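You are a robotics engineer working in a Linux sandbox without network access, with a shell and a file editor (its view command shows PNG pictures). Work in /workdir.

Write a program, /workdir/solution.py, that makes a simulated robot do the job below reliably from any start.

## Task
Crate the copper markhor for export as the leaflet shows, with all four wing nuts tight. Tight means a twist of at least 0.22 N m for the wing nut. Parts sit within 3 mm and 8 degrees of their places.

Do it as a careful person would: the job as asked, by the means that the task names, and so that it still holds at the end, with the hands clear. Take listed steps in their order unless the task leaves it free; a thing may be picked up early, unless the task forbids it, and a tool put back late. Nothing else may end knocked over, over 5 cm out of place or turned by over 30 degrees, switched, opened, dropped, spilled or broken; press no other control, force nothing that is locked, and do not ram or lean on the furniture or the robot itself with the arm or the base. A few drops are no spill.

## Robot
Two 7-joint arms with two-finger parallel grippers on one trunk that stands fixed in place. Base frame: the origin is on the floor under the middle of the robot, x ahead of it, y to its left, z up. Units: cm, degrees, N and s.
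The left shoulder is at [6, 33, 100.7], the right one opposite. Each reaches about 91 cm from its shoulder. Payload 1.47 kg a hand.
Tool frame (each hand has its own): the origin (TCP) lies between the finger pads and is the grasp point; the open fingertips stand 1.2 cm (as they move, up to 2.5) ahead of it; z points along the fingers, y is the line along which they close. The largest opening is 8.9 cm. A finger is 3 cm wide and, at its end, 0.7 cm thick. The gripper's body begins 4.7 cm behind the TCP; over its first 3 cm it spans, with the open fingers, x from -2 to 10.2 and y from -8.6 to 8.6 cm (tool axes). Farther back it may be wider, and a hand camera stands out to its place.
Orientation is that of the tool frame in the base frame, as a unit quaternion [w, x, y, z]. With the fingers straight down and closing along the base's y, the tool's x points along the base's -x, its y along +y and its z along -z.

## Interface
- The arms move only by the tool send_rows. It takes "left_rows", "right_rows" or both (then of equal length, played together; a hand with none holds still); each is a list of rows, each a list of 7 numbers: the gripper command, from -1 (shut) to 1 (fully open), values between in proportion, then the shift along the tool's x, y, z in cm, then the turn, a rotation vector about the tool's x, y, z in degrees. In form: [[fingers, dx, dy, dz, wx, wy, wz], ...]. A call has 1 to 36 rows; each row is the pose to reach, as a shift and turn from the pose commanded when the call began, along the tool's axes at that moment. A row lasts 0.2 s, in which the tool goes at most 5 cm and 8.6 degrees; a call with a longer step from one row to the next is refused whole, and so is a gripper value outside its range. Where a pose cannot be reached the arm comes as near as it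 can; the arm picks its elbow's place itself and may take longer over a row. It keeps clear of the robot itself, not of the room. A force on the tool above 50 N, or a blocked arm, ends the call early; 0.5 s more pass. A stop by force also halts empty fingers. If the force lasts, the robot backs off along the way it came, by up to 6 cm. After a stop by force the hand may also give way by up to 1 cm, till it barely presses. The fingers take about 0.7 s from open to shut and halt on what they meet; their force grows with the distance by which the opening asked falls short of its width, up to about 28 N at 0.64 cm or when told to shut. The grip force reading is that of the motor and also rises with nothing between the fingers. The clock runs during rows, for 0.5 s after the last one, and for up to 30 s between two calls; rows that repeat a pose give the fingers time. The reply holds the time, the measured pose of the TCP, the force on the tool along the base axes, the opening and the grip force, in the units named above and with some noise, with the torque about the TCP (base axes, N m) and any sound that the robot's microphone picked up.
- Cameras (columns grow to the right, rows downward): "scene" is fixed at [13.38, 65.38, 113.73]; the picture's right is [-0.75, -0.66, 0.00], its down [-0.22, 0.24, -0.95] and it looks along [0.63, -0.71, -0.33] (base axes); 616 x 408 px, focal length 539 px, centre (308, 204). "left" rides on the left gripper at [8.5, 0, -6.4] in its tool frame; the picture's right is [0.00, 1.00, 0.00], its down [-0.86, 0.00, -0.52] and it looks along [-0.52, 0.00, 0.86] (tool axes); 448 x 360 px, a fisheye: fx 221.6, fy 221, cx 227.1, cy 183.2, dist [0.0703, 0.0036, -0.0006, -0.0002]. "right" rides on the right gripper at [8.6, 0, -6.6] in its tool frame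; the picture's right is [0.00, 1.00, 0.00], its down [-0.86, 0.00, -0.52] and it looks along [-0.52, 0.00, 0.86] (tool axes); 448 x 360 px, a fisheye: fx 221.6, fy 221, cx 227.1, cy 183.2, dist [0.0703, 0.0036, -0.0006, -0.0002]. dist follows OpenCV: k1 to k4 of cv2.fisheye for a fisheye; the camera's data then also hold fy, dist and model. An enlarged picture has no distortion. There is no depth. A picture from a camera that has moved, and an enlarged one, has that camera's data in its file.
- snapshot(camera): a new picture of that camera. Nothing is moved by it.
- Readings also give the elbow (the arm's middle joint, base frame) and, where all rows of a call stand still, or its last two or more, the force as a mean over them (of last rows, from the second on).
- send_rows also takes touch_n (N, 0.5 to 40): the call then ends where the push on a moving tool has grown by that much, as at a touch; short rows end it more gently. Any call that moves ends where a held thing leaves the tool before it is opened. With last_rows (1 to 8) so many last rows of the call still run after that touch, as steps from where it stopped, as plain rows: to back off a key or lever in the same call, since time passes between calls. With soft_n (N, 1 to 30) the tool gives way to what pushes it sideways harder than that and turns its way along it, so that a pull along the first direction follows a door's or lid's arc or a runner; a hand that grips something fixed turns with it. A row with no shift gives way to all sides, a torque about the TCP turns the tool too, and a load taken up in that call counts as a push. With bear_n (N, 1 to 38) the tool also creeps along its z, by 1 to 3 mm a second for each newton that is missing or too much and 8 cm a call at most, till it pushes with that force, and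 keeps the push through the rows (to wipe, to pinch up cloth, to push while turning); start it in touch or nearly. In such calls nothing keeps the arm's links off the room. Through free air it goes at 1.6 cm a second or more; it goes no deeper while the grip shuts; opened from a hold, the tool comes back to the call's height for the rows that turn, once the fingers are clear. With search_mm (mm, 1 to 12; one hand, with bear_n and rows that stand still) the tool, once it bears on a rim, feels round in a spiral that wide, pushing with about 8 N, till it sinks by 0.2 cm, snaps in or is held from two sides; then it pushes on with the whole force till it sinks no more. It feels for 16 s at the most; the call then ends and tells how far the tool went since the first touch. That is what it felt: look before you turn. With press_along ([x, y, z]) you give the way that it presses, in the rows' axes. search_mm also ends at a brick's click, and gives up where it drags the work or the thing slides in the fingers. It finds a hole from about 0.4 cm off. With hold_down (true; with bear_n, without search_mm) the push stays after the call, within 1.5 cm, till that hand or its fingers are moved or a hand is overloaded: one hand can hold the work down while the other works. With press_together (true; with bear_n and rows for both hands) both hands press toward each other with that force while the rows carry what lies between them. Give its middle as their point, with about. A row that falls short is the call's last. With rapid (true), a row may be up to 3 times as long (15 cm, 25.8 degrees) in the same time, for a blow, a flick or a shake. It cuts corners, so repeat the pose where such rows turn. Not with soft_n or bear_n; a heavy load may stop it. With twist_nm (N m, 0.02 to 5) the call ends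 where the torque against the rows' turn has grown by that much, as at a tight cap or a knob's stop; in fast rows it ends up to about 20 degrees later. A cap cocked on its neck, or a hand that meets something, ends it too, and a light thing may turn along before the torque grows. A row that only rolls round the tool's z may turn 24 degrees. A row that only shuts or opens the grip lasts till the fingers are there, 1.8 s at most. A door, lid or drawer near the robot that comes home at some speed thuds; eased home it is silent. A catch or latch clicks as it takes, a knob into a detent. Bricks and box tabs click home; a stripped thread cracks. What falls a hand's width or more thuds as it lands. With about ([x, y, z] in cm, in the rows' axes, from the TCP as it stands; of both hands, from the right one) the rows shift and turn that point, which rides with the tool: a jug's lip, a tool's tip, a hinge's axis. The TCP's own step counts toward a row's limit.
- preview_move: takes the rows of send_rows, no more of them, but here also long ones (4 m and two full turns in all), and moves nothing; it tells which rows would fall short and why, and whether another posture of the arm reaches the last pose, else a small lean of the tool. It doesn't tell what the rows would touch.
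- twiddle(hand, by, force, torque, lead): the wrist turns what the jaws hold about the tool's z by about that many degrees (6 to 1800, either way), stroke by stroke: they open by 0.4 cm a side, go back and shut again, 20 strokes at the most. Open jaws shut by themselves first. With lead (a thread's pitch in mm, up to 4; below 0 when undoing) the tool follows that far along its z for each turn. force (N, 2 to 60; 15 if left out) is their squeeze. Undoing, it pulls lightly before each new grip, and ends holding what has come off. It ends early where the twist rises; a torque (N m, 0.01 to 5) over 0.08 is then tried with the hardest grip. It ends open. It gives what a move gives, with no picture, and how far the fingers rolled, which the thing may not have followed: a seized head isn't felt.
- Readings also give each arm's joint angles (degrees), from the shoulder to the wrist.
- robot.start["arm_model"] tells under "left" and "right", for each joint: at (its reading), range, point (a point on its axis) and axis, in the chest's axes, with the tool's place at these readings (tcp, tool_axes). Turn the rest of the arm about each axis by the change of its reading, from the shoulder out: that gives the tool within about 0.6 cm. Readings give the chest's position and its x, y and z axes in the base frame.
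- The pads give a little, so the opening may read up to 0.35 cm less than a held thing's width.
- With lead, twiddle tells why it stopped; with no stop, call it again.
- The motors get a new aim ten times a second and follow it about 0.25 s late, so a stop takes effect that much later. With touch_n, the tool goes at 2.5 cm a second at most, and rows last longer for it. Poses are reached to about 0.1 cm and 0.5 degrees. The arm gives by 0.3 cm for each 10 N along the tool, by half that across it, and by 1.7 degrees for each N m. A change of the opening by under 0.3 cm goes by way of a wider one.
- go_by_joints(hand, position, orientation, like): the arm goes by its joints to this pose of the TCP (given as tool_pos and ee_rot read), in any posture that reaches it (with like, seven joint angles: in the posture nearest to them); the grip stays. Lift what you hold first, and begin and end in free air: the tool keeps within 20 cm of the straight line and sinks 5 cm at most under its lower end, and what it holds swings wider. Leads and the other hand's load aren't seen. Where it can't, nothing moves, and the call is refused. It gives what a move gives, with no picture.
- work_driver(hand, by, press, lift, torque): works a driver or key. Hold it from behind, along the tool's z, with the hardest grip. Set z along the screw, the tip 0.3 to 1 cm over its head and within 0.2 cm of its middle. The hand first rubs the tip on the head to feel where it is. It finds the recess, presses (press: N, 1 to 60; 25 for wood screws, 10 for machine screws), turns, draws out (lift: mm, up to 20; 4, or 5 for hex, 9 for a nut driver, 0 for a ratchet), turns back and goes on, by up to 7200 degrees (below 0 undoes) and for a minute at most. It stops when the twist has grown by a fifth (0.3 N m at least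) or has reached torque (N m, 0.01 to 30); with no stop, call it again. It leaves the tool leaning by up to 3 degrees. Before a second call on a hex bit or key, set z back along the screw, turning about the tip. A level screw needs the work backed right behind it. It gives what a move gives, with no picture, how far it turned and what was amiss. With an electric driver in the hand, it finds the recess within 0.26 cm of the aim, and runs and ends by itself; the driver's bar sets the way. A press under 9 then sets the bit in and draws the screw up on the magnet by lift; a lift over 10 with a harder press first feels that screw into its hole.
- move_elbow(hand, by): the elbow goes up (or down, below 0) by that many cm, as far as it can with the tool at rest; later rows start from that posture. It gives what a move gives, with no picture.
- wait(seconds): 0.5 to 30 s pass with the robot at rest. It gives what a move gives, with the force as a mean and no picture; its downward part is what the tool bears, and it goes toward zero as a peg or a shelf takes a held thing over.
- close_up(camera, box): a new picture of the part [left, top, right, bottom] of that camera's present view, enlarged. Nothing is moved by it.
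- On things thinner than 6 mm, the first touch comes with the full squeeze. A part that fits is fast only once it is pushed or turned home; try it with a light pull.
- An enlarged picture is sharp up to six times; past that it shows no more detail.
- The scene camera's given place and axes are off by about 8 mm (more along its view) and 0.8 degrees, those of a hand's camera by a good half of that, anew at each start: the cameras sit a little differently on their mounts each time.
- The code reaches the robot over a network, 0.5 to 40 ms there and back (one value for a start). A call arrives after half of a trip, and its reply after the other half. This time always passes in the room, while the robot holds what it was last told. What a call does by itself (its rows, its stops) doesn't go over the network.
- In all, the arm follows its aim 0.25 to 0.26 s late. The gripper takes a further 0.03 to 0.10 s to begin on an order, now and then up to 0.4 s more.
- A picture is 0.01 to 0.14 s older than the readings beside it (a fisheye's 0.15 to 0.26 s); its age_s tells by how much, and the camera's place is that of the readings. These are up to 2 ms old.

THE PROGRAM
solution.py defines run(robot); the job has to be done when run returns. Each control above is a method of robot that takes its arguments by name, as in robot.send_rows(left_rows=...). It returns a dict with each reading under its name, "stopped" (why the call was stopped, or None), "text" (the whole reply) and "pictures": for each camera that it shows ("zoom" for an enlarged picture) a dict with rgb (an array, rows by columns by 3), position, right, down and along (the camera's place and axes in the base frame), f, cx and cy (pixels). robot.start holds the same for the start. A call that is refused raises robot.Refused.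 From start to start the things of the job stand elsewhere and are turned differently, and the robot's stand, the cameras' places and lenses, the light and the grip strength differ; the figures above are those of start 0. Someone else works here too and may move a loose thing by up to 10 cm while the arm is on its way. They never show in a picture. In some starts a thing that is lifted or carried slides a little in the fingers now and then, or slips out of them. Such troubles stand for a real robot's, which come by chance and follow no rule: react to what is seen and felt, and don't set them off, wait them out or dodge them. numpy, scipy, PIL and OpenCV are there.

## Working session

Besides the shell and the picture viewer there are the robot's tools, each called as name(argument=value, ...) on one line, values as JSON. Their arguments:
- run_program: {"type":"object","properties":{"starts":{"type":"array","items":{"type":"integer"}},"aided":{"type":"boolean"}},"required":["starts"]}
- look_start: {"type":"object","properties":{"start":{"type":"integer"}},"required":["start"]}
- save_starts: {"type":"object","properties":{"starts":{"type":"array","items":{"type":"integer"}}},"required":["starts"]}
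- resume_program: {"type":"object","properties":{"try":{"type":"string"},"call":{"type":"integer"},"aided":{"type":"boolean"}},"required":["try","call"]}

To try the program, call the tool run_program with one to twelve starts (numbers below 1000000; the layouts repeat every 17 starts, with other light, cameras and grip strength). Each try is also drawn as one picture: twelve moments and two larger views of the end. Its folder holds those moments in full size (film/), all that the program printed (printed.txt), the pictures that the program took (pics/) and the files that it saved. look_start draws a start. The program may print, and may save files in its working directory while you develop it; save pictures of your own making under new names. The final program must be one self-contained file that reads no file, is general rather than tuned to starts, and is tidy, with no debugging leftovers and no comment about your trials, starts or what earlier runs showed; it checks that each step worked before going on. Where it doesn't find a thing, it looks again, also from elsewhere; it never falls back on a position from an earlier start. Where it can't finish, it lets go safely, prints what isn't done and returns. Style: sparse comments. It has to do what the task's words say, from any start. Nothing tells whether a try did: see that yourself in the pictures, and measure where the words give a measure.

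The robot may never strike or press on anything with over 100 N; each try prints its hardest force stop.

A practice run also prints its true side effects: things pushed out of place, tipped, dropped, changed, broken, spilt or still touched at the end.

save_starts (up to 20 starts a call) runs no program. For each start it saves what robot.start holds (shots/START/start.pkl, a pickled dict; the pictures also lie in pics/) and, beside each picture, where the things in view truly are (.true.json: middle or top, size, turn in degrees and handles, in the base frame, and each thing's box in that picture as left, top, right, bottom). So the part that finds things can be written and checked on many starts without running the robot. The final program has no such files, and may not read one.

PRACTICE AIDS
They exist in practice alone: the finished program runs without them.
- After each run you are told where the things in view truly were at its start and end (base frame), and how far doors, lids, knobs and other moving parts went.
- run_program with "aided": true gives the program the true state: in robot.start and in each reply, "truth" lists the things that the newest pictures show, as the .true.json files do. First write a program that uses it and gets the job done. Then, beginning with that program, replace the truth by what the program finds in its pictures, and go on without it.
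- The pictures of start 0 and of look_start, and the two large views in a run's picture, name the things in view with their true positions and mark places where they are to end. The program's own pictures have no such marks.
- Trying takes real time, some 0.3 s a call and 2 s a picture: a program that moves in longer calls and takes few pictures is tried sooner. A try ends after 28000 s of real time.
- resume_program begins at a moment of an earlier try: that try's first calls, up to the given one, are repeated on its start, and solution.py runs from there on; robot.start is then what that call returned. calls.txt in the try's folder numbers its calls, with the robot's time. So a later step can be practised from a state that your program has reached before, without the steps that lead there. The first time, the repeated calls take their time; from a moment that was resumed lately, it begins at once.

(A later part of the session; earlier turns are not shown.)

```bash
cd /workdir/src && cat g_hands.py
```

```text
# ---------------------------------------------------------------- handling things

class Grip:
    """The tool's pose in a thing's axes. With a skew, the thing turns into the jaws as they shut."""

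    def __init__(self, point, width, tilt=0, cost=0, spread=1.2, azimuth=0, lean=0, skew=None):
        self.width, self.opening, self.cost, self.skew = width, min(width + spread, OPEN), cost, skew
        self.hold = moved(pointing(azimuth, tilt, lean), point) @ pose((0, 0, -fingertip(width)))
        self.aim = self.hold if skew is None else skew @ self.hold

    def slid(self, hold):
        """The nearest hold that the flat pads allow."""
        off = inverse(self.hold) @ hold
        return self.hold @ pose(off[:3, 3] * (1, 0, 1), turn_of(off) * (0, 1, 0))


def slat_grips(half):
    return [Grip((x, 0, 1.7), 0.59, 0, (half - x) / 30 + abs(lean) / 50, 1.4 + abs(lean) / 40,
                 skew=pose((0, 0, 2.4), (lean, 0, 0)) @ pose((0, 0, -2.4)) if lean else None)
            for x in np.arange(half - 3.2, 0, -0.5) for lean in range(-48, 49, 4)]


def edge_grips(half, sign):
    """Grips across the width of a slat that lies flat, which leave room for the other hand."""
    return [Grip((x, -sign * (0.24 - 1.5 * sine(abs(tilt))), TIER / 2), 2.66, 0, abs(x) / 30 + abs(tilt) / 40,
                 azimuth=tilt, lean=-90 * sign) for x in np.arange(half - 7, 3 - half, -1) for tilt in (0, -12, 12)]


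# For each kind: the usual hand, grips, the height from which it has to fit closely, how it may
# lie in the hand, the force that seats it, and how far it may end off (x, y, height, angle).
Handling = namedtuple("Handling", "side grips entry slack force limits")
HANDLING = {
    "foam": Handling("right", [Grip((x, 0, 0.4 + 1.5 * sine(tilt)), 5.6, tilt, abs(x - 0.4) / 20 + tilt / 200, 1.0)
                               for x in np.arange(-3.5, 4, 0.5) for tilt in (10, 16, 22, 28)],
                     FLOOR + 1, (0.5, 0.1, 0.5, 0.5, 5, 0.5), 4, (0.3, 0.3, 0.4, 7)),
    "markhor": Handling("right", [Grip((-1.95, 4.37, -0.96 + 1.5 * sine(tilt)), 6.5, tilt, abs(tilt - 16) / 100, 1.3,
                                       azimuth) for tilt in (10, 16, 22) for azimuth in (0, 180)],
                        6.6, (0.5, 0.5, 0.5, 8, 8, 8), 2.5, (0.3, 0.3, 0.7, 7)),
    "post": Handling("left", [Grip((0, 0, 5.2), 2.58, tilt, tilt / 200) for tilt in (0, 8, 15, 22, 30)],
                     ROD_TOP, (0.3, 0.1, 0.3, 1, 3, 1), 5, (0.6, 0.6, 0.6, 7)),
    "long slat": Handling("left", slat_grips(8.6), LID_SEAT, (0.5, 0.1, 0.5, 2, 5, 0.7), 5, (1.5, 0.5, 0.6, 7)),
    "short slat": Handling("left", slat_grips(5.6), LID_SEAT, (0.5, 0.1, 0.5, 2, 5, 0.7), 5, (1.5, 0.5, 0.6, 7)),
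    "lid": Handling("right", [Grip((3, 0, 1.1 + 1.5 * sine(abs(tilt)) + 2 * sine(abs(lean))), 2.72, tilt,
                                   abs(tilt) / 150 + abs(lean) / 40, 1.6, lean=lean)
                              for tilt in range(-30, 31, 10) for lean in range(-8, 9, 4)],
                    ROD_TOP, (0.3, 0.1, 0.3, 2, 4, 1), 5, (0.6, 0.6, 0.5, 7)),
    "wing nut": Handling("right", [Grip((0, 0, 0.35), 1.41)],
                         ROD_TOP, (0.3, 0.1, 0.2, 0.5, 1.5, 8), 4, (0.6, 0.6, 0.7, 180)),
}

# Grips with which a fallen or distant part is stood on a free spot, and its lean when it is let go.
RIGHTING = {
    "post": [([Grip((np.sign(tilt) * (1.1 - 1.5 * sine(90 - tilt)), 0, 4.5), 2.58, tilt, abs(tilt - 50) / 400)
               for tilt in (-45, -35, 50, 60)], (0, 0, 0))],
    "wing nut": [([Grip((0, 0.55, 2), 3.36, 90, azimuth=90)], (-28, 0, 0)),
                 ([Grip((1.5 * sine(90 - tilt) - 0.5, 0, 0.12 + 1.5 * sine(tilt)), 1.41, tilt,
                        (tilt + abs(yaw)) / 200, 1.2 + abs(yaw) / 25, skew=flat(yaw=yaw) if yaw else None)
                   for tilt in (0, 15, 30) for yaw in range(-50, 51, 25)], (0, 0, 0)),
                 ([Grip(apply(flat(yaw=90 + yaw), (1.5 * sine(90 - tilt) - 0.9, 0, 0.12 + 1.5 * sine(tilt))),
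                        3.4 * sine(90 - yaw), tilt, (tilt + abs(yaw)) / 200, azimuth=90 + yaw)
                   for tilt in (20, 32) for yaw in range(-24, 25, 12)], (0, 0, 0))],
}

# A slat's way into the grooves: shift toward the hand, shift sideways, heights of the far and the near end.
SWEEP = [(0.12, -0.25, 0.35, 1.25), (0.12, -0.25, 0.05, 0.95), (0.12, 0.25, -0.55, 0.35),
         (0, 0.15, -0.8, 0.1), (0, -0.15, -1.25, -0.35), (0, 0, -1.6, -1.6)]

ON_TOP = "lid", "wing nut"
Plan = namedtuple("Plan", "arm thing turn grip goal")


class Handler(Bench):
    def __init__(self, robot):
        super().__init__(robot)
        self.spots, self.fixtures, self.misses = [], [], []

    def obstacles(self, but):
        return np.concatenate([np.c_[apply(t.pose, t.shape.hull[:, :3]), t.shape.hull[:, 3]] for t in self.things(but)])

    def room(self, tool, width, balls):
        """The gap between the hand and the obstacles, at this pose and on its way there."""
        boxes = hand_boxes(width)
        gap = apply(tool, corners_of(boxes))[:, 2].min() - self.table + 0.3
        for T in *(lifted(tool, rise) for rise in (0, 1.5, 3, 5)), tool @ pose((0, 0, -4)):
            points = apply(inverse(T), balls[:, :3])
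            near = ((points > (-7, -9, -25)) & (points < (12, 9, 4.5))).all(1)
            if near.any() and gap > -0.3:
                gap = min(gap, -(depth_in(points[near], boxes) + balls[near, 3]).max())
        return gap

    def roomiest(self, arm, poses, hold, width, rise, balls):
        """The index of the pose at which the hand has most room, and that room; grips that failed count against it."""
        merits = [-9]
        for tool in (T @ hold for T in poses):
            cost = abs(arm.roll(tool)) / 3000 + 0.4 * sum(apart(tool, miss) < 1 for miss in self.misses)
            merits.append(min(self.room(tool, width, balls), 0.7) - cost if arm.can_take(tool, rise) else -9)
        return np.argmax(merits) - 1, max(merits)

    def choose(self, arms, thing, grips, goals, rise=2):
        """The best way for the first arm that can to take the thing to one of the goals."""
        best, plan, balls = -np.inf, None, self.obstacles(thing)
        starts = [thing.pose @ turn for turn in thing.shape.turns]
        grips = sorted((grip for grip in grips if grip.skew is None or thing.upright), key=lambda grip: grip.cost)
        for arm, grip in itertools.product(arms, grips):
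            if plan and (plan.arm is not arm or 0.7 - grip.cost <= best):
                break
            i, room = self.roomiest(arm, starts, grip.aim, grip.opening, 3, balls)
            if room > -0.15 and room - grip.cost > best:
                j, end_room = self.roomiest(arm, goals, grip.hold, grip.width + 0.9, rise, balls)
                room = min(room, end_room + 0.2)
                if room > -0.15 and room - grip.cost > best:
                    best, plan = room - grip.cost, Plan(arm, thing, thing.shape.turns[i], grip, goals[j])
        plan and note("choose", thing.kind, plan.arm.side, plan.grip.aim, plan.goal, best + plan.grip.cost)  #D
        return plan

    def free_places(self, thing, rest):
        """Poses at which the thing has room on the table, on spots where other parts stood at first."""
        balls = np.concatenate([apply(t.pose, np.r_[t.shape.hull[:, :3], t.shape.inner])
                                for t in self.things(thing) + self.fixtures])
        tree = cKDTree(balls[:, :2])
        places = [flat(*spot, self.table, yaw) @ rest for spot in self.spots for yaw in range(0, 360, 30)]
        return [T for T in places if tree.query(apply(T, thing.shape.hull[:, :3])[:, :2])[0].min() > 2.5]

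    def grasp(self, plan):
        arm, thing, turn, grip, _ = plan
        thing.pose = thing.pose @ turn
        self.park(self.other(arm))
        self.fly(arm, arm.reachable(thing.pose @ grip.aim @ pose((0, 0, -6))), grip.opening)
        self.check(arm, thing)
        goal = thing.pose @ grip.aim
        before = goal @ pose((0, 0, -3))
        arm.travel(before)
        arm.settle(before, within=0.1)
        if arm.push(goal, 5) < 0.3:
            arm.jaws(0)
        note("gripped", thing.kind, arm.width, inverse(goal) @ arm.pose, arm.read("contact_force"))  #D
        if arm.grip > -1 or abs(arm.width - grip.width) > 0.15 + 0.1 * grip.width:
            self.misses.append(goal)
            arm.jaws(grip.opening)
            arm.go(before, 1.5)
            raise Trouble(f"the {thing.kind} was not gripped")
        arm.held, arm.clasp, arm.hold = thing, grip, grip.slid(grip.hold @ inverse(goal) @ arm.pose)

    def pick(self, plan):
        self.grasp(plan)
        plan.arm.travel(plan.arm.reachable(lifted(plan.arm.pose, 2.2)), 1.5)

    def carry(self, arm, goal):
        """Takes the held thing to the goal, no higher than it has to go."""
        thing, end = arm.held, goal @ arm.hold
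        if norm((arm.pose - end)[:2, 3]) < 1 and norm(turn_of(inverse(end) @ arm.pose)) < 10:
            return arm.travel(end)
        load = np.r_[apply(inverse(arm.hold), thing.shape.hull[:, :3]), corners_of(hand_boxes(arm.width))]
        balls, way, needs = self.obstacles(thing), [], []
        tree = cKDTree(balls[:, :2])
        for s in np.linspace(0, 1, 41):
            T = arm.between(arm.pose, end, s, max(s - 0.25, 0) / 0.75)
            T[2, 3] = self.table + 2.2 - (apply(T, load)[:, 2].min() - T[2, 3])
            T[0, 3] += max(self.home[0, 3] + TABLE_DEPTH[0] + 9 - T[0, 3], 0) * sine(180 * s) ** 0.5 * (s < 1)
            for _ in range(2):
                T = arm.reachable(T)
                points = apply(T, load)
                pairs = tree.sparse_distance_matrix(cKDTree(points[:, :2]), 2.5, output_type="ndarray")
                T = lifted(T, np.max(balls[pairs["i"], 2:].sum(1) + 1.3 - points[pairs["j"], 2], initial=0))
            way.append(T)
            needs.append(T[2, 3])
        needs = maximum_filter1d([max(needs[0], arm.pose[2, 3]), *needs[1:-1], max(needs[-1], end[2, 3])], 3)
        heights = np.minimum(np.maximum.accumulate(needs), np.maximum.accumulate(needs[::-1])[::-1])
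        way = [arm.reachable(lifted(T, z - T[2, 3])) for T, z in zip(way, heights)]
        if way[0][2, 3] > arm.pose[2, 3] + 0.3:
            arm.travel(way[0], 3)
        arm.follow(way, 3)
        arm.arrived(way[-1])
        if apart(arm.pose, end) > 0.3:
            arm.travel(end, 3)

    def release(self, arm, rise=3):
        if arm.held:
            arm.held.pose = arm.load
        arm.jaws(arm.width + 1)
        arm.travel(arm.reachable(lifted(arm.pose, rise)), 2)

    def set_down(self, arm, goal):
        thing = arm.held
        self.carry(arm, lifted(goal, 1.2))
        arm.push(lifted(goal @ arm.hold, -0.3), 3)
        self.release(arm)
        thing.pose, thing.strayed = goal, True

    def let_go(self, arm):
        """Puts down what the hand holds, on a free spot if it can, and rises."""
        if arm.held in self.loose:
            places = self.free_places(arm.held, standing(arm.held.kind))
            index, room = self.roomiest(arm, places, arm.hold, arm.width + 1, 2, self.obstacles(arm.held))
            if room > -0.15:
                self.set_down(arm, places[index])
        if arm.held:
            arm.push(lifted(arm.pose, self.table + 2.5 - arm.pose[2, 3]), 4)
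        if arm.grip == -1 and arm.width > 0.15:
            self.release(arm)
        self.rise(arm)

    def hand_over(self, slat, goals, rise):
        """Takes a slat that lies flat by its edges and passes it to the other hand; gives that hand's plan."""
        half = slat.shape.bounds[1, 0]
        grip = Grip((half - 3.2, 0, 1.7), 0.59, spread=2)
        nearer = self.nearer_arm(slat.middle)
        for giver in nearer, self.other(nearer):
            taker = self.other(giver)
            meeting = pose(self.crate[:3, 3] + (2, 21 * giver.sign, 13), (45 * giver.sign, 0, 0))
            first = self.choose([giver], slat, edge_grips(half, giver.sign), [meeting], 0)
            index, room = self.roomiest(taker, goals, grip.hold, grip.width + 0.9, rise, self.obstacles(slat))
            if first and room > -0.35:
                second = Plan(taker, slat, np.eye(4), grip, goals[index])
                self.pick(first)
                self.carry(giver, meeting)
                slat.pose = giver.load
                self.fly(taker, slat.pose @ grip.hold @ pose((0, 0, -14)))
                self.grasp(second)
                giver.jaws(giver.width + 1.5)
                giver.travel(giver.pose @ pose((0, 0, -7)), 2)
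                self.park(giver)
                return second

    def stand_up(self, thing):
        """Moves a part that cannot be used as it lies to a free spot, upright; tells whether there was a way."""
        nearer = self.nearer_arm(thing.middle)
        for grips, lean in RIGHTING.get(thing.kind, []):
            rest = thing.shape.resting(lean)
            plan = self.choose([nearer, self.other(nearer)], thing, grips, self.free_places(thing, rest))
            if plan:
                self.pick(plan)
                self.set_down(plan.arm, plan.goal)
                thing.pose = plan.goal @ inverse(rest)
                if any(lean):
                    self.loose.remove(thing)
                    self.examine(plan.arm, thing)
                return True
        return False

    def pull(self, thing, veer):
        """Draws a part to where it is nearer and has more room, with a corner of the fingertips on its top."""
        arm, balls = self.nearer_arm(thing.middle), self.obstacles(thing)
        hull, tree = apply(thing.pose, thing.shape.hull[:, :3]), cKDTree(balls[:, :2])
        haven = self.home[:3, 3] + (-14, 27 * arm.sign, 0)
        way = max((apply(flat(yaw=yaw), (5, 0, 0)) for yaw in range(0, 360, 20)),
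                  key=lambda way: sum(min(tree.query((hull + s * way)[:, :2])[0].min(), 4) for s in (0.3, 0.6, 1))
                  - norm(thing.middle + way - haven) / 2)
        way = apply(flat(yaw=veer), way)
        lead = hull[(hull @ way).argmax()]
        spot = thing.middle + (lead - thing.middle) * max(1 - 2.5 / norm(lead - thing.middle), 0)
        top, bottom = ((*spot[:2], z) for z in (hull[:, 2].max() + 1, hull[:, 2].min() + 0.4))
        tools = [moved(pointing(yaw, *slant), top) @ pose((1.2, 0, -fingertip(0))) for yaw in range(-90, 91, 30)
                 for slant in ((24, 0), (36, 0), (48, 0), (0, 0), (10, 36), (10, -36))]
        index, room = self.roomiest(arm, [lifted(T, -1.2) for T in tools], np.eye(4), 0, 4, balls)
        if room < 0:
            raise Trouble(f"the {thing.kind} is out of reach")
        self.park(self.other(arm))
        self.fly(arm, lifted(tools[index], 2), 0)
        arm.push(moved(tools[index], np.subtract(bottom, top)), 3)
        arm.go(moved(arm.pose, way), 1, bear_n=4, press_along=(-arm.pose[2, :3]).tolist())
        note("pulled", way, arm.pose[:3, 3] - tools[index][:3, 3], arm.read("contact_force"))  #D
        thing.pose = moved(thing.pose, way)
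        self.loose.remove(thing)
        self.hunt(thing.middle, [thing])

    def measure_held(self, arm, close, rod=None):
        """Measures the crate, and how the tool now sits on the thing that it holds."""
        thing, arm.hold = arm.held, arm.clasp.slid(arm.hold)
        thing.pose = arm.load
        views = self.both_views(arm, thing, close)
        if rod is not None:
            self.tie(views, self.crate @ rod, thing)
        pitched = [arm.pose @ pose(turn=(0, sign * pitch, 0)) @ inverse(arm.hold)
                   for pitch in (5, 10, 16, 24) for sign in SIGNS]
        self.sight(thing, views, HANDLING[thing.kind].slack, pitched)
        arm.hold = inverse(thing.pose) @ arm.pose

    def sits(self, thing, place):
        off = thing.shape.misfit(thing.pose, self.crate @ place)
        norm(off[:2]) < 3 and note("  off", thing.kind, off)  #D
        return (off < HANDLING[thing.kind].limits).all()

    def thread(self, arm, mouth, side):
        """Dips a slat's far end and sweeps each end in turn over its groove; tells whether both went in."""
        slat = arm.held
        half = slat.shape.bounds[1, 0]
        way = [mouth @ pose((u, side * v, (far + near) / 2), (0, np.degrees((far - near) / 2 / half), 0)) @ arm.hold
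               for u, v, far, near in SWEEP]
        arm.settle(way[0], apply(inverse(arm.hold), (-half, 0, 0)), 0.08)
        arm.follow(way[1:], 0.25, touch_n=6)
        note("swept", inverse(mouth) @ arm.load, arm.read("contact_force"))  #D
        self.measure_held(arm, close=True)
        ends = apply(inverse(mouth) @ slat.pose, [(-half, 0, 0), (half, 0, 0)])
        note("ends", ends)  #D
        return (ends[:, 2] < -0.3).all() and (abs(ends[:, 1]) < 0.6).all()

    def lower(self, arm, goal, force, search):
        """Lowers the held thing to the goal, feeling for the hole where it is told to; tells whether it got there."""
        below = lifted(goal @ arm.hold, -0.5)
        for _ in range(3):
            left = arm.push(below, force) - 0.5
            note("down", inverse(goal) @ arm.load, arm.read("contact_force"))  #D
            if left < 0.25 or not search or not arm.feel_in(3, 3):
                break
        return left < 0.25 or not search and left < 0.6 and arm.push(below, 2 * force) < 0.85

    def seat(self, arm, place):
        """Brings the held thing into its place."""
        thing = arm.held
        kind, handling = thing.kind, HANDLING[thing.kind]
        drop = handling.entry - place[2, 3]
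        for side in 1, -1, 1, -1, 1:
            self.carry(arm, lifted(self.crate @ place, drop + 0.8))
            self.measure_held(arm, kind in ON_TOP, flat(*place[:2, 3]) if kind == "wing nut" else None)
            goal = self.crate @ place
            if "slat" in kind:
                entered = self.thread(arm, lifted(goal, drop), side)
                down = entered and self.lower(arm, flat(*thing.pose[:2, 3], goal[2, 3], yaw_of(thing.pose)), 5, False)
            else:
                arm.settle(lifted(goal @ arm.hold, drop + 0.4), inverse(arm.hold)[:3, 3])
                down = self.lower(arm, goal, handling.force, search=handling.entry == ROD_TOP)
            if down and kind in ON_TOP:
                self.measure_held(arm, close=True)
                down = self.sits(thing, place)
            if down:
                return
            arm.travel(lifted(arm.pose, goal[2, 3] + drop + 0.8 - arm.load[2, 3]), 1.5)
        raise Trouble(f"the {kind} does not go into its place")
```

```bash
cd /workdir/src && cat h_job.py i_run.py; cat ../build.sh ../ed.py
```

```text
# ---------------------------------------------------------------- the job

LEAFLET = [("foam", flat(0, 0, FLOOR)), ("markhor", flat(0, -0.58, 5.6)),
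           *[("post", flat(*corner, FLOOR)) for corner in CORNERS[::-1]],
           *[step for z in (FLOOR, FLOOR + TIER) for step in
             [("long slat", flat(side * ROD_X, 0, z, 90)) for side in SIGNS] +
             [("short slat", flat(0, side * ROD_Y, z)) for side in SIGNS]],
           ("lid", flat(0, 0, LID_SEAT, 90)),
           *[("wing nut", flat(*CORNERS[k], LID_TOP + 0.35)) for k in (0, 3, 1, 2)]]
WORKPLACE = flat(-18.2)
SEARCH_AREAS = (-12, 22), (6, 27), (-10, 0), (-12, -24), (4, -28), (-8, 38), (-8, -40), (8, 5)
TIGHT = 0.38


class Job(Handler):
    def __init__(self, robot):
        super().__init__(robot)
        self.wanted, self.tight = None, 0

    def look_round(self):
        self.find_pallet()
        self.crate = self.home = self.calibrate(self.right)
        self.table = self.crate[2, 3]
        middle = self.crate[:2, 3]
        self.survey(self.right, ("foam", "markhor"), middle + (-15, 0), (14, 24))
        self.survey(self.right, ("lid", "wing nut"), middle + (-3, -28), (24, 22))
        self.left.offset = (self.crate - self.calibrate(self.left))[:3, 3]
        self.survey(self.left, ("post", "long slat", "short slat"), middle + (-3, 27), (26, 22))
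        self.spots = [thing.middle[:2] for thing in self.loose if "slat" not in thing.kind]
        self.fixtures = [Thing(t.kind, t.pose) for t in self.things() if t.kind == "pallet" or "slat" in t.kind]

    def stock(self, kind):
        """The loose parts of the kind, those that have strayed first; searches the table if there is none."""
        areas = list(SEARCH_AREAS)
        side = self.rig.arms[HANDLING[kind].side].sign
        while not any(thing.kind == kind for thing in self.loose):
            if not areas:
                raise Impasse(f"a {kind} was not found")
            dx, dy = areas.pop(0)
            self.hunt(self.home[:3, 3] + (dx, side * dy, 0))
        things = [thing for thing in self.loose if thing.kind == kind]
        return sorted(things, key=lambda thing: (not thing.strayed, apart(thing.pose, self.crate)))

    def fetch(self, kind, place):
        """Takes a part in hand in such a way that it can go to the place; gives the plan."""
        handling = HANDLING[kind]
        usual, rise = self.rig.arms[handling.side], handling.entry - place[2, 3] + 1
        for veer in 0, 0, 30, -30, 0:
            goals = [self.crate @ place @ turn for turn in SHAPES[kind].turns if tilt_of(turn) < 1]
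            things = self.stock(kind)
            for thing in things:
                self.wanted = thing
                plan = self.choose([usual, self.other(usual)], thing, handling.grips, goals, rise)
                if plan:
                    if kind in ON_TOP:
                        self.look_at_crate(plan.arm)
                        self.watch(plan.arm)
                    self.pick(plan)
                elif "slat" in kind:
                    plan = self.hand_over(thing, goals, rise)
                if plan:
                    return plan
                if self.stand_up(thing):
                    break
            else:
                self.wanted = things[0]
                self.pull(things[0], veer)
        raise Trouble(f"there is no way to grip the {kind}")

    def install(self, kind, place):
        thing = next((t for t in self.stock(kind) if self.sits(t, place)), None)
        if not thing:
            arm, thing, _, _, goal = self.fetch(kind, place)
            x, y, z = place[:3, 3]
            yaw = yaw_of(place) + round(wrap(yaw_of(goal) - yaw_of(self.crate @ place)) / 90) * 90
            if kind == "wing nut":
                z, yaw = ROD_TOP - 0.6, arm.bearing(goal[:3, 3]) + 110 - yaw_of(self.crate)
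            self.seat(arm, flat(x, y, z, yaw))
            self.release(arm, max(HANDLING[kind].entry - z + 0.8, 3))
            thing.pose = self.crate @ flat(x, y, z, yaw)
            self.sight(thing, self.both_views(arm, thing, kind in ON_TOP), (0.3, 0.3, 0.5, 3, 3, 3))
            if not self.sits(thing, place):
                raise Trouble(f"the {kind} does not sit in its place")
        self.loose.remove(thing)
        self.built.append(thing)
        thing.place, self.wanted, self.tight = place, None, 0

    def take_back(self, thing):
        """Counts a part as loose again."""
        self.built.remove(thing)
        self.loose.append(thing)
        thing.strayed, self.wanted = True, thing

    def review_markhor(self, arm):
        """Sees whether the markhor, after a jolt, still lies in its place."""
        for markhor in self.fitted("markhor"):
            self.look_at_crate(arm)
            self.take_back(markhor)
            markhor.pose = self.crate @ markhor.place
            self.sight(markhor, self.both_views(arm, markhor, close=False), (0.5, 0.5, 0.3, 5, 5, 8))
            if self.sits(markhor, markhor.place):
                self.install("markhor", markhor.place)

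    def move_both(self, shift, count, **options):
        t = np.arange(1, count + 1) / count
        rows = {f"{arm.side}_rows": [[arm.grip, *(np.array(shift) @ arm.pose[:3, :3] * s).tolist(), 0, 0, 0]
                                     for s in t * t * (3 - 2 * t)] for arm in (self.left, self.right)}
        if self.rig.call("send_rows", **rows, **options):
            raise Trouble("the pallet met something")

    def draw_near(self):
        """Lifts the pallet out of its cleats by two rods and sets it down within easy reach."""
        grips = {self.left: Grip((-ROD_X, ROD_Y, 6.5), 0.6, azimuth=-10),
                 self.right: Grip((ROD_X, -ROD_Y, 7), 0.6, 22, azimuth=14)}
        goals = {}
        for arm, grip in grips.items():
            self.look_at_crate(arm)
            goals[arm] = self.crate @ grip.hold
        for arm in self.right, self.left:
            self.fly(arm, goals[arm], 3)
            arm.settle(goals[arm], within=0.08)
        self.left.grip = self.right.grip = -1
        self.move_both((0, 0, 0), 1)
        note("rods", self.left.width, self.right.width)  #D
        if any(abs(arm.width - 0.6) > 0.2 for arm in grips):
            raise Trouble("the pallet's rods were not gripped")
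        pallet, shift = Thing("pallet", self.crate), (self.home @ WORKPLACE - self.crate)[:3, 3] * (1, 1, 0)
        for arm in grips:
            arm.held, arm.hold = pallet, inverse(self.crate) @ arm.pose
        try:
            self.move_both((0, 0, 1.3), 5)
            if abs(self.left.read("contact_force")[2] - self.right.read("contact_force")[2]) > 4.5:
                self.move_both((0, 0, -1.1), 5)
                raise Trouble("the pallet slid in the fingers")
            self.move_both(shift, 18, touch_n=9)
            self.move_both((0, 0, -1.3), 8)
        finally:
            self.crate = self.level(self.left.load)
        for arm in grips:
            arm.grip, arm.held = -0.3, None
        self.move_both((0, 0, 0), 1)
        self.move_both((0, 0, 7), 5)
        self.review_markhor(self.right)

    def sight_nut(self, arm, nut):
        """Measures a nut on its rod, whichever way its wings point."""
        self.rig.rest()
        start = self.crate @ nut.place
        view = arm.camera.take(apply(start, 1.3 * nut.shape.corners))
        fits = [fit(nut.shape, start @ flat(0, 0, z, yaw), [view], (0.08, 0.08, 0.4, 0, 0, 10), 0.4)
                for z in (-0.3, 0.3) for yaw in range(0, 180, 20)]
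        T, shares = max(fits, key=lambda one: one[1].mean())
        note("nut", shares, inverse(start) @ T)  #D
        show(view, nut.kind, T)  #D
        if shares.mean() < 0.55:
            self.take_back(nut)
            raise Trouble("a wing nut is not on its rod")
        return T

    def hold_crate(self, arm):
        """Presses on the lid's end, so that the crate does not turn with a nut."""
        spot = apply(self.crate, (0, 8.3 * arm.sign, LID_TOP + 1.5))
        tool = moved(pointing(yaw_of(self.crate), 0, -30 * arm.sign), spot) @ pose((0, 0, -fingertip(0)))
        if apart(arm.pose, tool) > 4:
            self.fly(arm, tool, 0)
            arm.push(lifted(tool, -2), 3)
            arm.send([[arm.grip] + [0] * 6] * 6, bear_n=8, hold_down=True, press_along=(-arm.pose[2, :3]).tolist())
            note("holding", arm.pose[:3, 3] - tool[:3, 3], arm.read("contact_force"))  #D

    def nip(self, arm):
        """Turns the nut in steps while the wrist can; gives the twist, or None if the nut runs freely."""
        self.hold_crate(self.other(arm))
        twist, idle = 0, 0
        while twist < TIGHT and arm.roll(arm.pose) > -75:
            arm.spin(np.interp(twist, (0.09, 0.13, 0.22, TIGHT - 0.04), (4, 10, 9, 3)), 4)
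            twist = arm.read("wrist_torque")[2]
            if twist > TIGHT - 0.02:
                twist = arm.twist()
            note("step", arm.roll(arm.pose), twist, arm.width)  #D
            idle = idle + 1 if twist < 0.09 else 0
            if idle > 8:
                return None
        return twist

    def screw_down(self, arm, axis, fresh):
        """Turns the nut under the open hand till it is tight; gives how far it was turned."""
        turned, twist = 0, None if fresh else 0
        for stroke in range(28):
            starting = fresh and stroke < 2
            goal = moved(pointing(yaw_of(arm.pose)), axis + (0, 0, 0.25 * starting))
            if apart(arm.pose, goal) > 0.08:
                arm.go(goal, 1.5, still=1)
            arm.jaws(0)
            if not 1.2 < arm.width < 2.2:
                raise Trouble("the wing nut was not gripped by its hub")
            roll, press = arm.roll(arm.pose), {"bear_n": 1.5} if starting else {}
            while (twist or 0) < TIGHT and arm.roll(arm.pose) > -60:
                if twist is not None or arm.spin(arm.roll(arm.pose) + 70, 15 if starting else 21, twist_nm=0.17, **press):
                    twist = self.nip(arm)
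                note("stroke", arm.pose[:3, 3] - axis, arm.roll(arm.pose), arm.width, arm.read("contact_force"))  #D
            turned += roll - arm.roll(arm.pose)
            arm.jaws(4.4)
            if (twist or 0) >= TIGHT:
                return turned
            arm.spin(-180, 23)
        raise Trouble("the wing nut does not get tight")

    def tighten(self, nut):
        """Runs the nut down and tightens it, and counts the nuts in a row that were about tight already."""
        arm = self.left if nut.place[1, 3] > 0 else self.right
        self.look_at_crate(arm)
        top = apply(self.crate @ nut.place, (0, 0, 7))
        self.fly(arm, moved(pointing(arm.bearing(top) + 45), top), 4.4)
        T = self.sight_nut(arm, nut)
        fresh = T[2, 3] > self.crate[2, 3] + LID_TOP + 0.48
        yaw = yaw_of(arm.pose) + wrap(yaw_of(T) - yaw_of(arm.pose), 180)
        on_lid = moved(pointing(yaw), (*T[:2, 3], self.crate[2, 3] + LID_TOP + fingertip(4.4)))
        arm.travel(lifted(on_lid, 2.5))
        left = arm.push(lifted(on_lid, -0.6), 3) - 0.6
        note("lid felt", left)  #D
        if left > 0.6:
            raise Trouble("the fingers met something at the wing nut")
        turned = self.screw_down(arm, on_lid[:3, 3] + (0, 0, left + 0.6), fresh)
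        self.tight = self.tight + 1 if turned < 100 and not fresh else 0
        for hand in arm, self.other(arm):
            hand.travel(lifted(hand.pose, 4), 2)
        self.built.append(self.built.pop(self.built.index(nut)))

    def put_back(self):
        """Carries the crate by its handle back between the cleats."""
        arm = self.right
        self.look_at_crate(arm)
        grips = [Grip((0, 0, LID_SEAT + 1.1 + 1.5 * sine(tilt)), 2.72, tilt, azimuth=90, lean=lean)
                 for tilt in range(10, 41, 5) for lean in (0, 4, -4)]
        grip = next((g for g in grips if all(arm.can_take(T @ g.hold, 5) for T in (self.home, self.crate))), grips[-3])
        goal = self.crate @ grip.hold
        self.fly(arm, goal @ pose((0, 0, -3)), 4.3)
        arm.settle(goal @ pose((0, 0, -3)), within=0.1)
        arm.push(goal, 5)
        arm.jaws(0)
        if abs(arm.width - grip.width) > 0.4:
            raise Trouble("the crate's handle was not gripped")
        arm.held, arm.hold = Thing("pallet", self.crate), inverse(self.crate) @ arm.pose
        try:
            arm.travel(lifted(arm.pose, 1.8), 1)
            arm.travel(lifted(self.home @ arm.hold, 1.8), 2)
        finally:
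            self.crate = self.level(arm.load)
        self.rig.rest()
        self.crate = arm.load
        arm.hold = inverse(self.fit_crate(arm, (0.5, 0.5, 0.5, 1, 1, 2))) @ arm.pose
        self.crate = self.home
        for x, y in sorted(itertools.product((0, -0.25, 0.25), repeat=2), key=norm):
            goal = self.home @ flat(x, y) @ arm.hold
            arm.settle(lifted(goal, 1.2), inverse(arm.hold)[:3, 3], 0.08)
            left = arm.push(lifted(goal, -0.5), 12) - 0.5
            note("set", arm.pose[:3, 3] - goal[:3, 3], arm.read("contact_force"))  #D
            if left < 0.3:
                break
        arm.jaws(4.3)
        arm.travel(arm.pose @ pose((0, 0, -4)), 1.5)
        self.look_at_crate(arm)
        note("home", inverse(self.home) @ self.crate)  #D
        if not self.stands_at(self.home, 1):
            raise Trouble("the crate does not stand between its cleats")

    def stands_at(self, goal, within):
        return (SHAPES["pallet"].misfit(self.crate, goal) < (within, within, 0.4, 20)).all()

    def to_fit(self):
        return [(kind, place) for kind, place in LEAFLET if all(thing.place is not place for thing in self.built)]

    def advance(self):
        """Does the first thing that is not done yet; tells whether there was one."""
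        steps = self.to_fit()
        if steps and len(self.built) == 2 and steps[0][0] == "post" and not self.stands_at(self.home @ WORKPLACE, 3):
            self.draw_near()
        elif steps:
            self.install(*steps[0])
        elif self.tight < 4:
            self.tighten(self.fitted("wing nut")[0])
        elif not self.stands_at(self.home, 1):
            self.put_back()
        else:
            return False
        return True

    def recover(self):
        """Frees both hands, then looks where the crate and the parts are now."""
        for arm in self.left, self.right:
            self.let_go(arm)
        lost, self.wanted = self.wanted, None
        self.look_at_crate(self.nearer_arm(self.crate[:3, 3]))
        if lost in self.loose:
            self.loose.remove(lost)
            self.hunt(lost.middle, [lost])
        if len(self.built) <= 6:
            self.review_markhor(self.right)

    def work(self):
        self.look_round()
        setbacks = 0
        for _ in range(70):
            try:
                if setbacks:
                    self.recover()
                if not self.advance():
                    return
                setbacks = 0
                save_state(self)  #D
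            except Trouble as trouble:
                print(f"Setback: {trouble}.")
                note("TROUBLE", trouble)  #D
                setbacks += 1
                if setbacks > 6:
                    raise
        raise Impasse("there were too many setbacks")

    def stand_clear(self):
        for arm in self.left, self.right:
            try:
                if self.table:
                    self.let_go(arm)
                self.park(arm)
            except Trouble:
                arm.jaws(OPEN)

    def not_done(self):
        steps = [f"fitting the {kind}" for kind in dict(self.to_fit())]
        if self.tight < 4:
            steps.append("tightening the wing nuts")
        if self.home is not None and not self.stands_at(self.home, 1):
            steps.append("putting the crate back")
        return ", ".join(steps)


def run(robot):
    job = Job(robot)
    try:
        job.work()
        print("The markhor is crated and all four wing nuts are tight.")
    except (Trouble, Impasse) as reason:
        print(f"Stopped because {reason}. Not done: {job.not_done()}.")
    job.stand_clear()
#!/bin/bash
# dev build: ./build.sh 'python body of run'
cd /workdir
cat src/[a-h]_*.py src/z_dev.py > solution.py
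echo "def run(robot):" >> solution.py
echo "$1" | sed 's/^/    /' >> solution.py
python3 lint.py
A,B,C,D,E,F,G,H=['/workdir/src/'+n+'.py' for n in('a_geom','b_parts','c_vision','d_find','e_arm','f_bench','g_hands','h_job')]
def sub(path,old,new,count=1):
    s=open(path).read(); assert old in s,(path,old); open(path,'w').write(s.replace(old,new,count))
def between(path,start,end,new):
    s=open(path).read(); a=s.index(start); b=s.index(end,a) if end else len(s); open(path,'w').write(s[:a]+new+s[b:])
```

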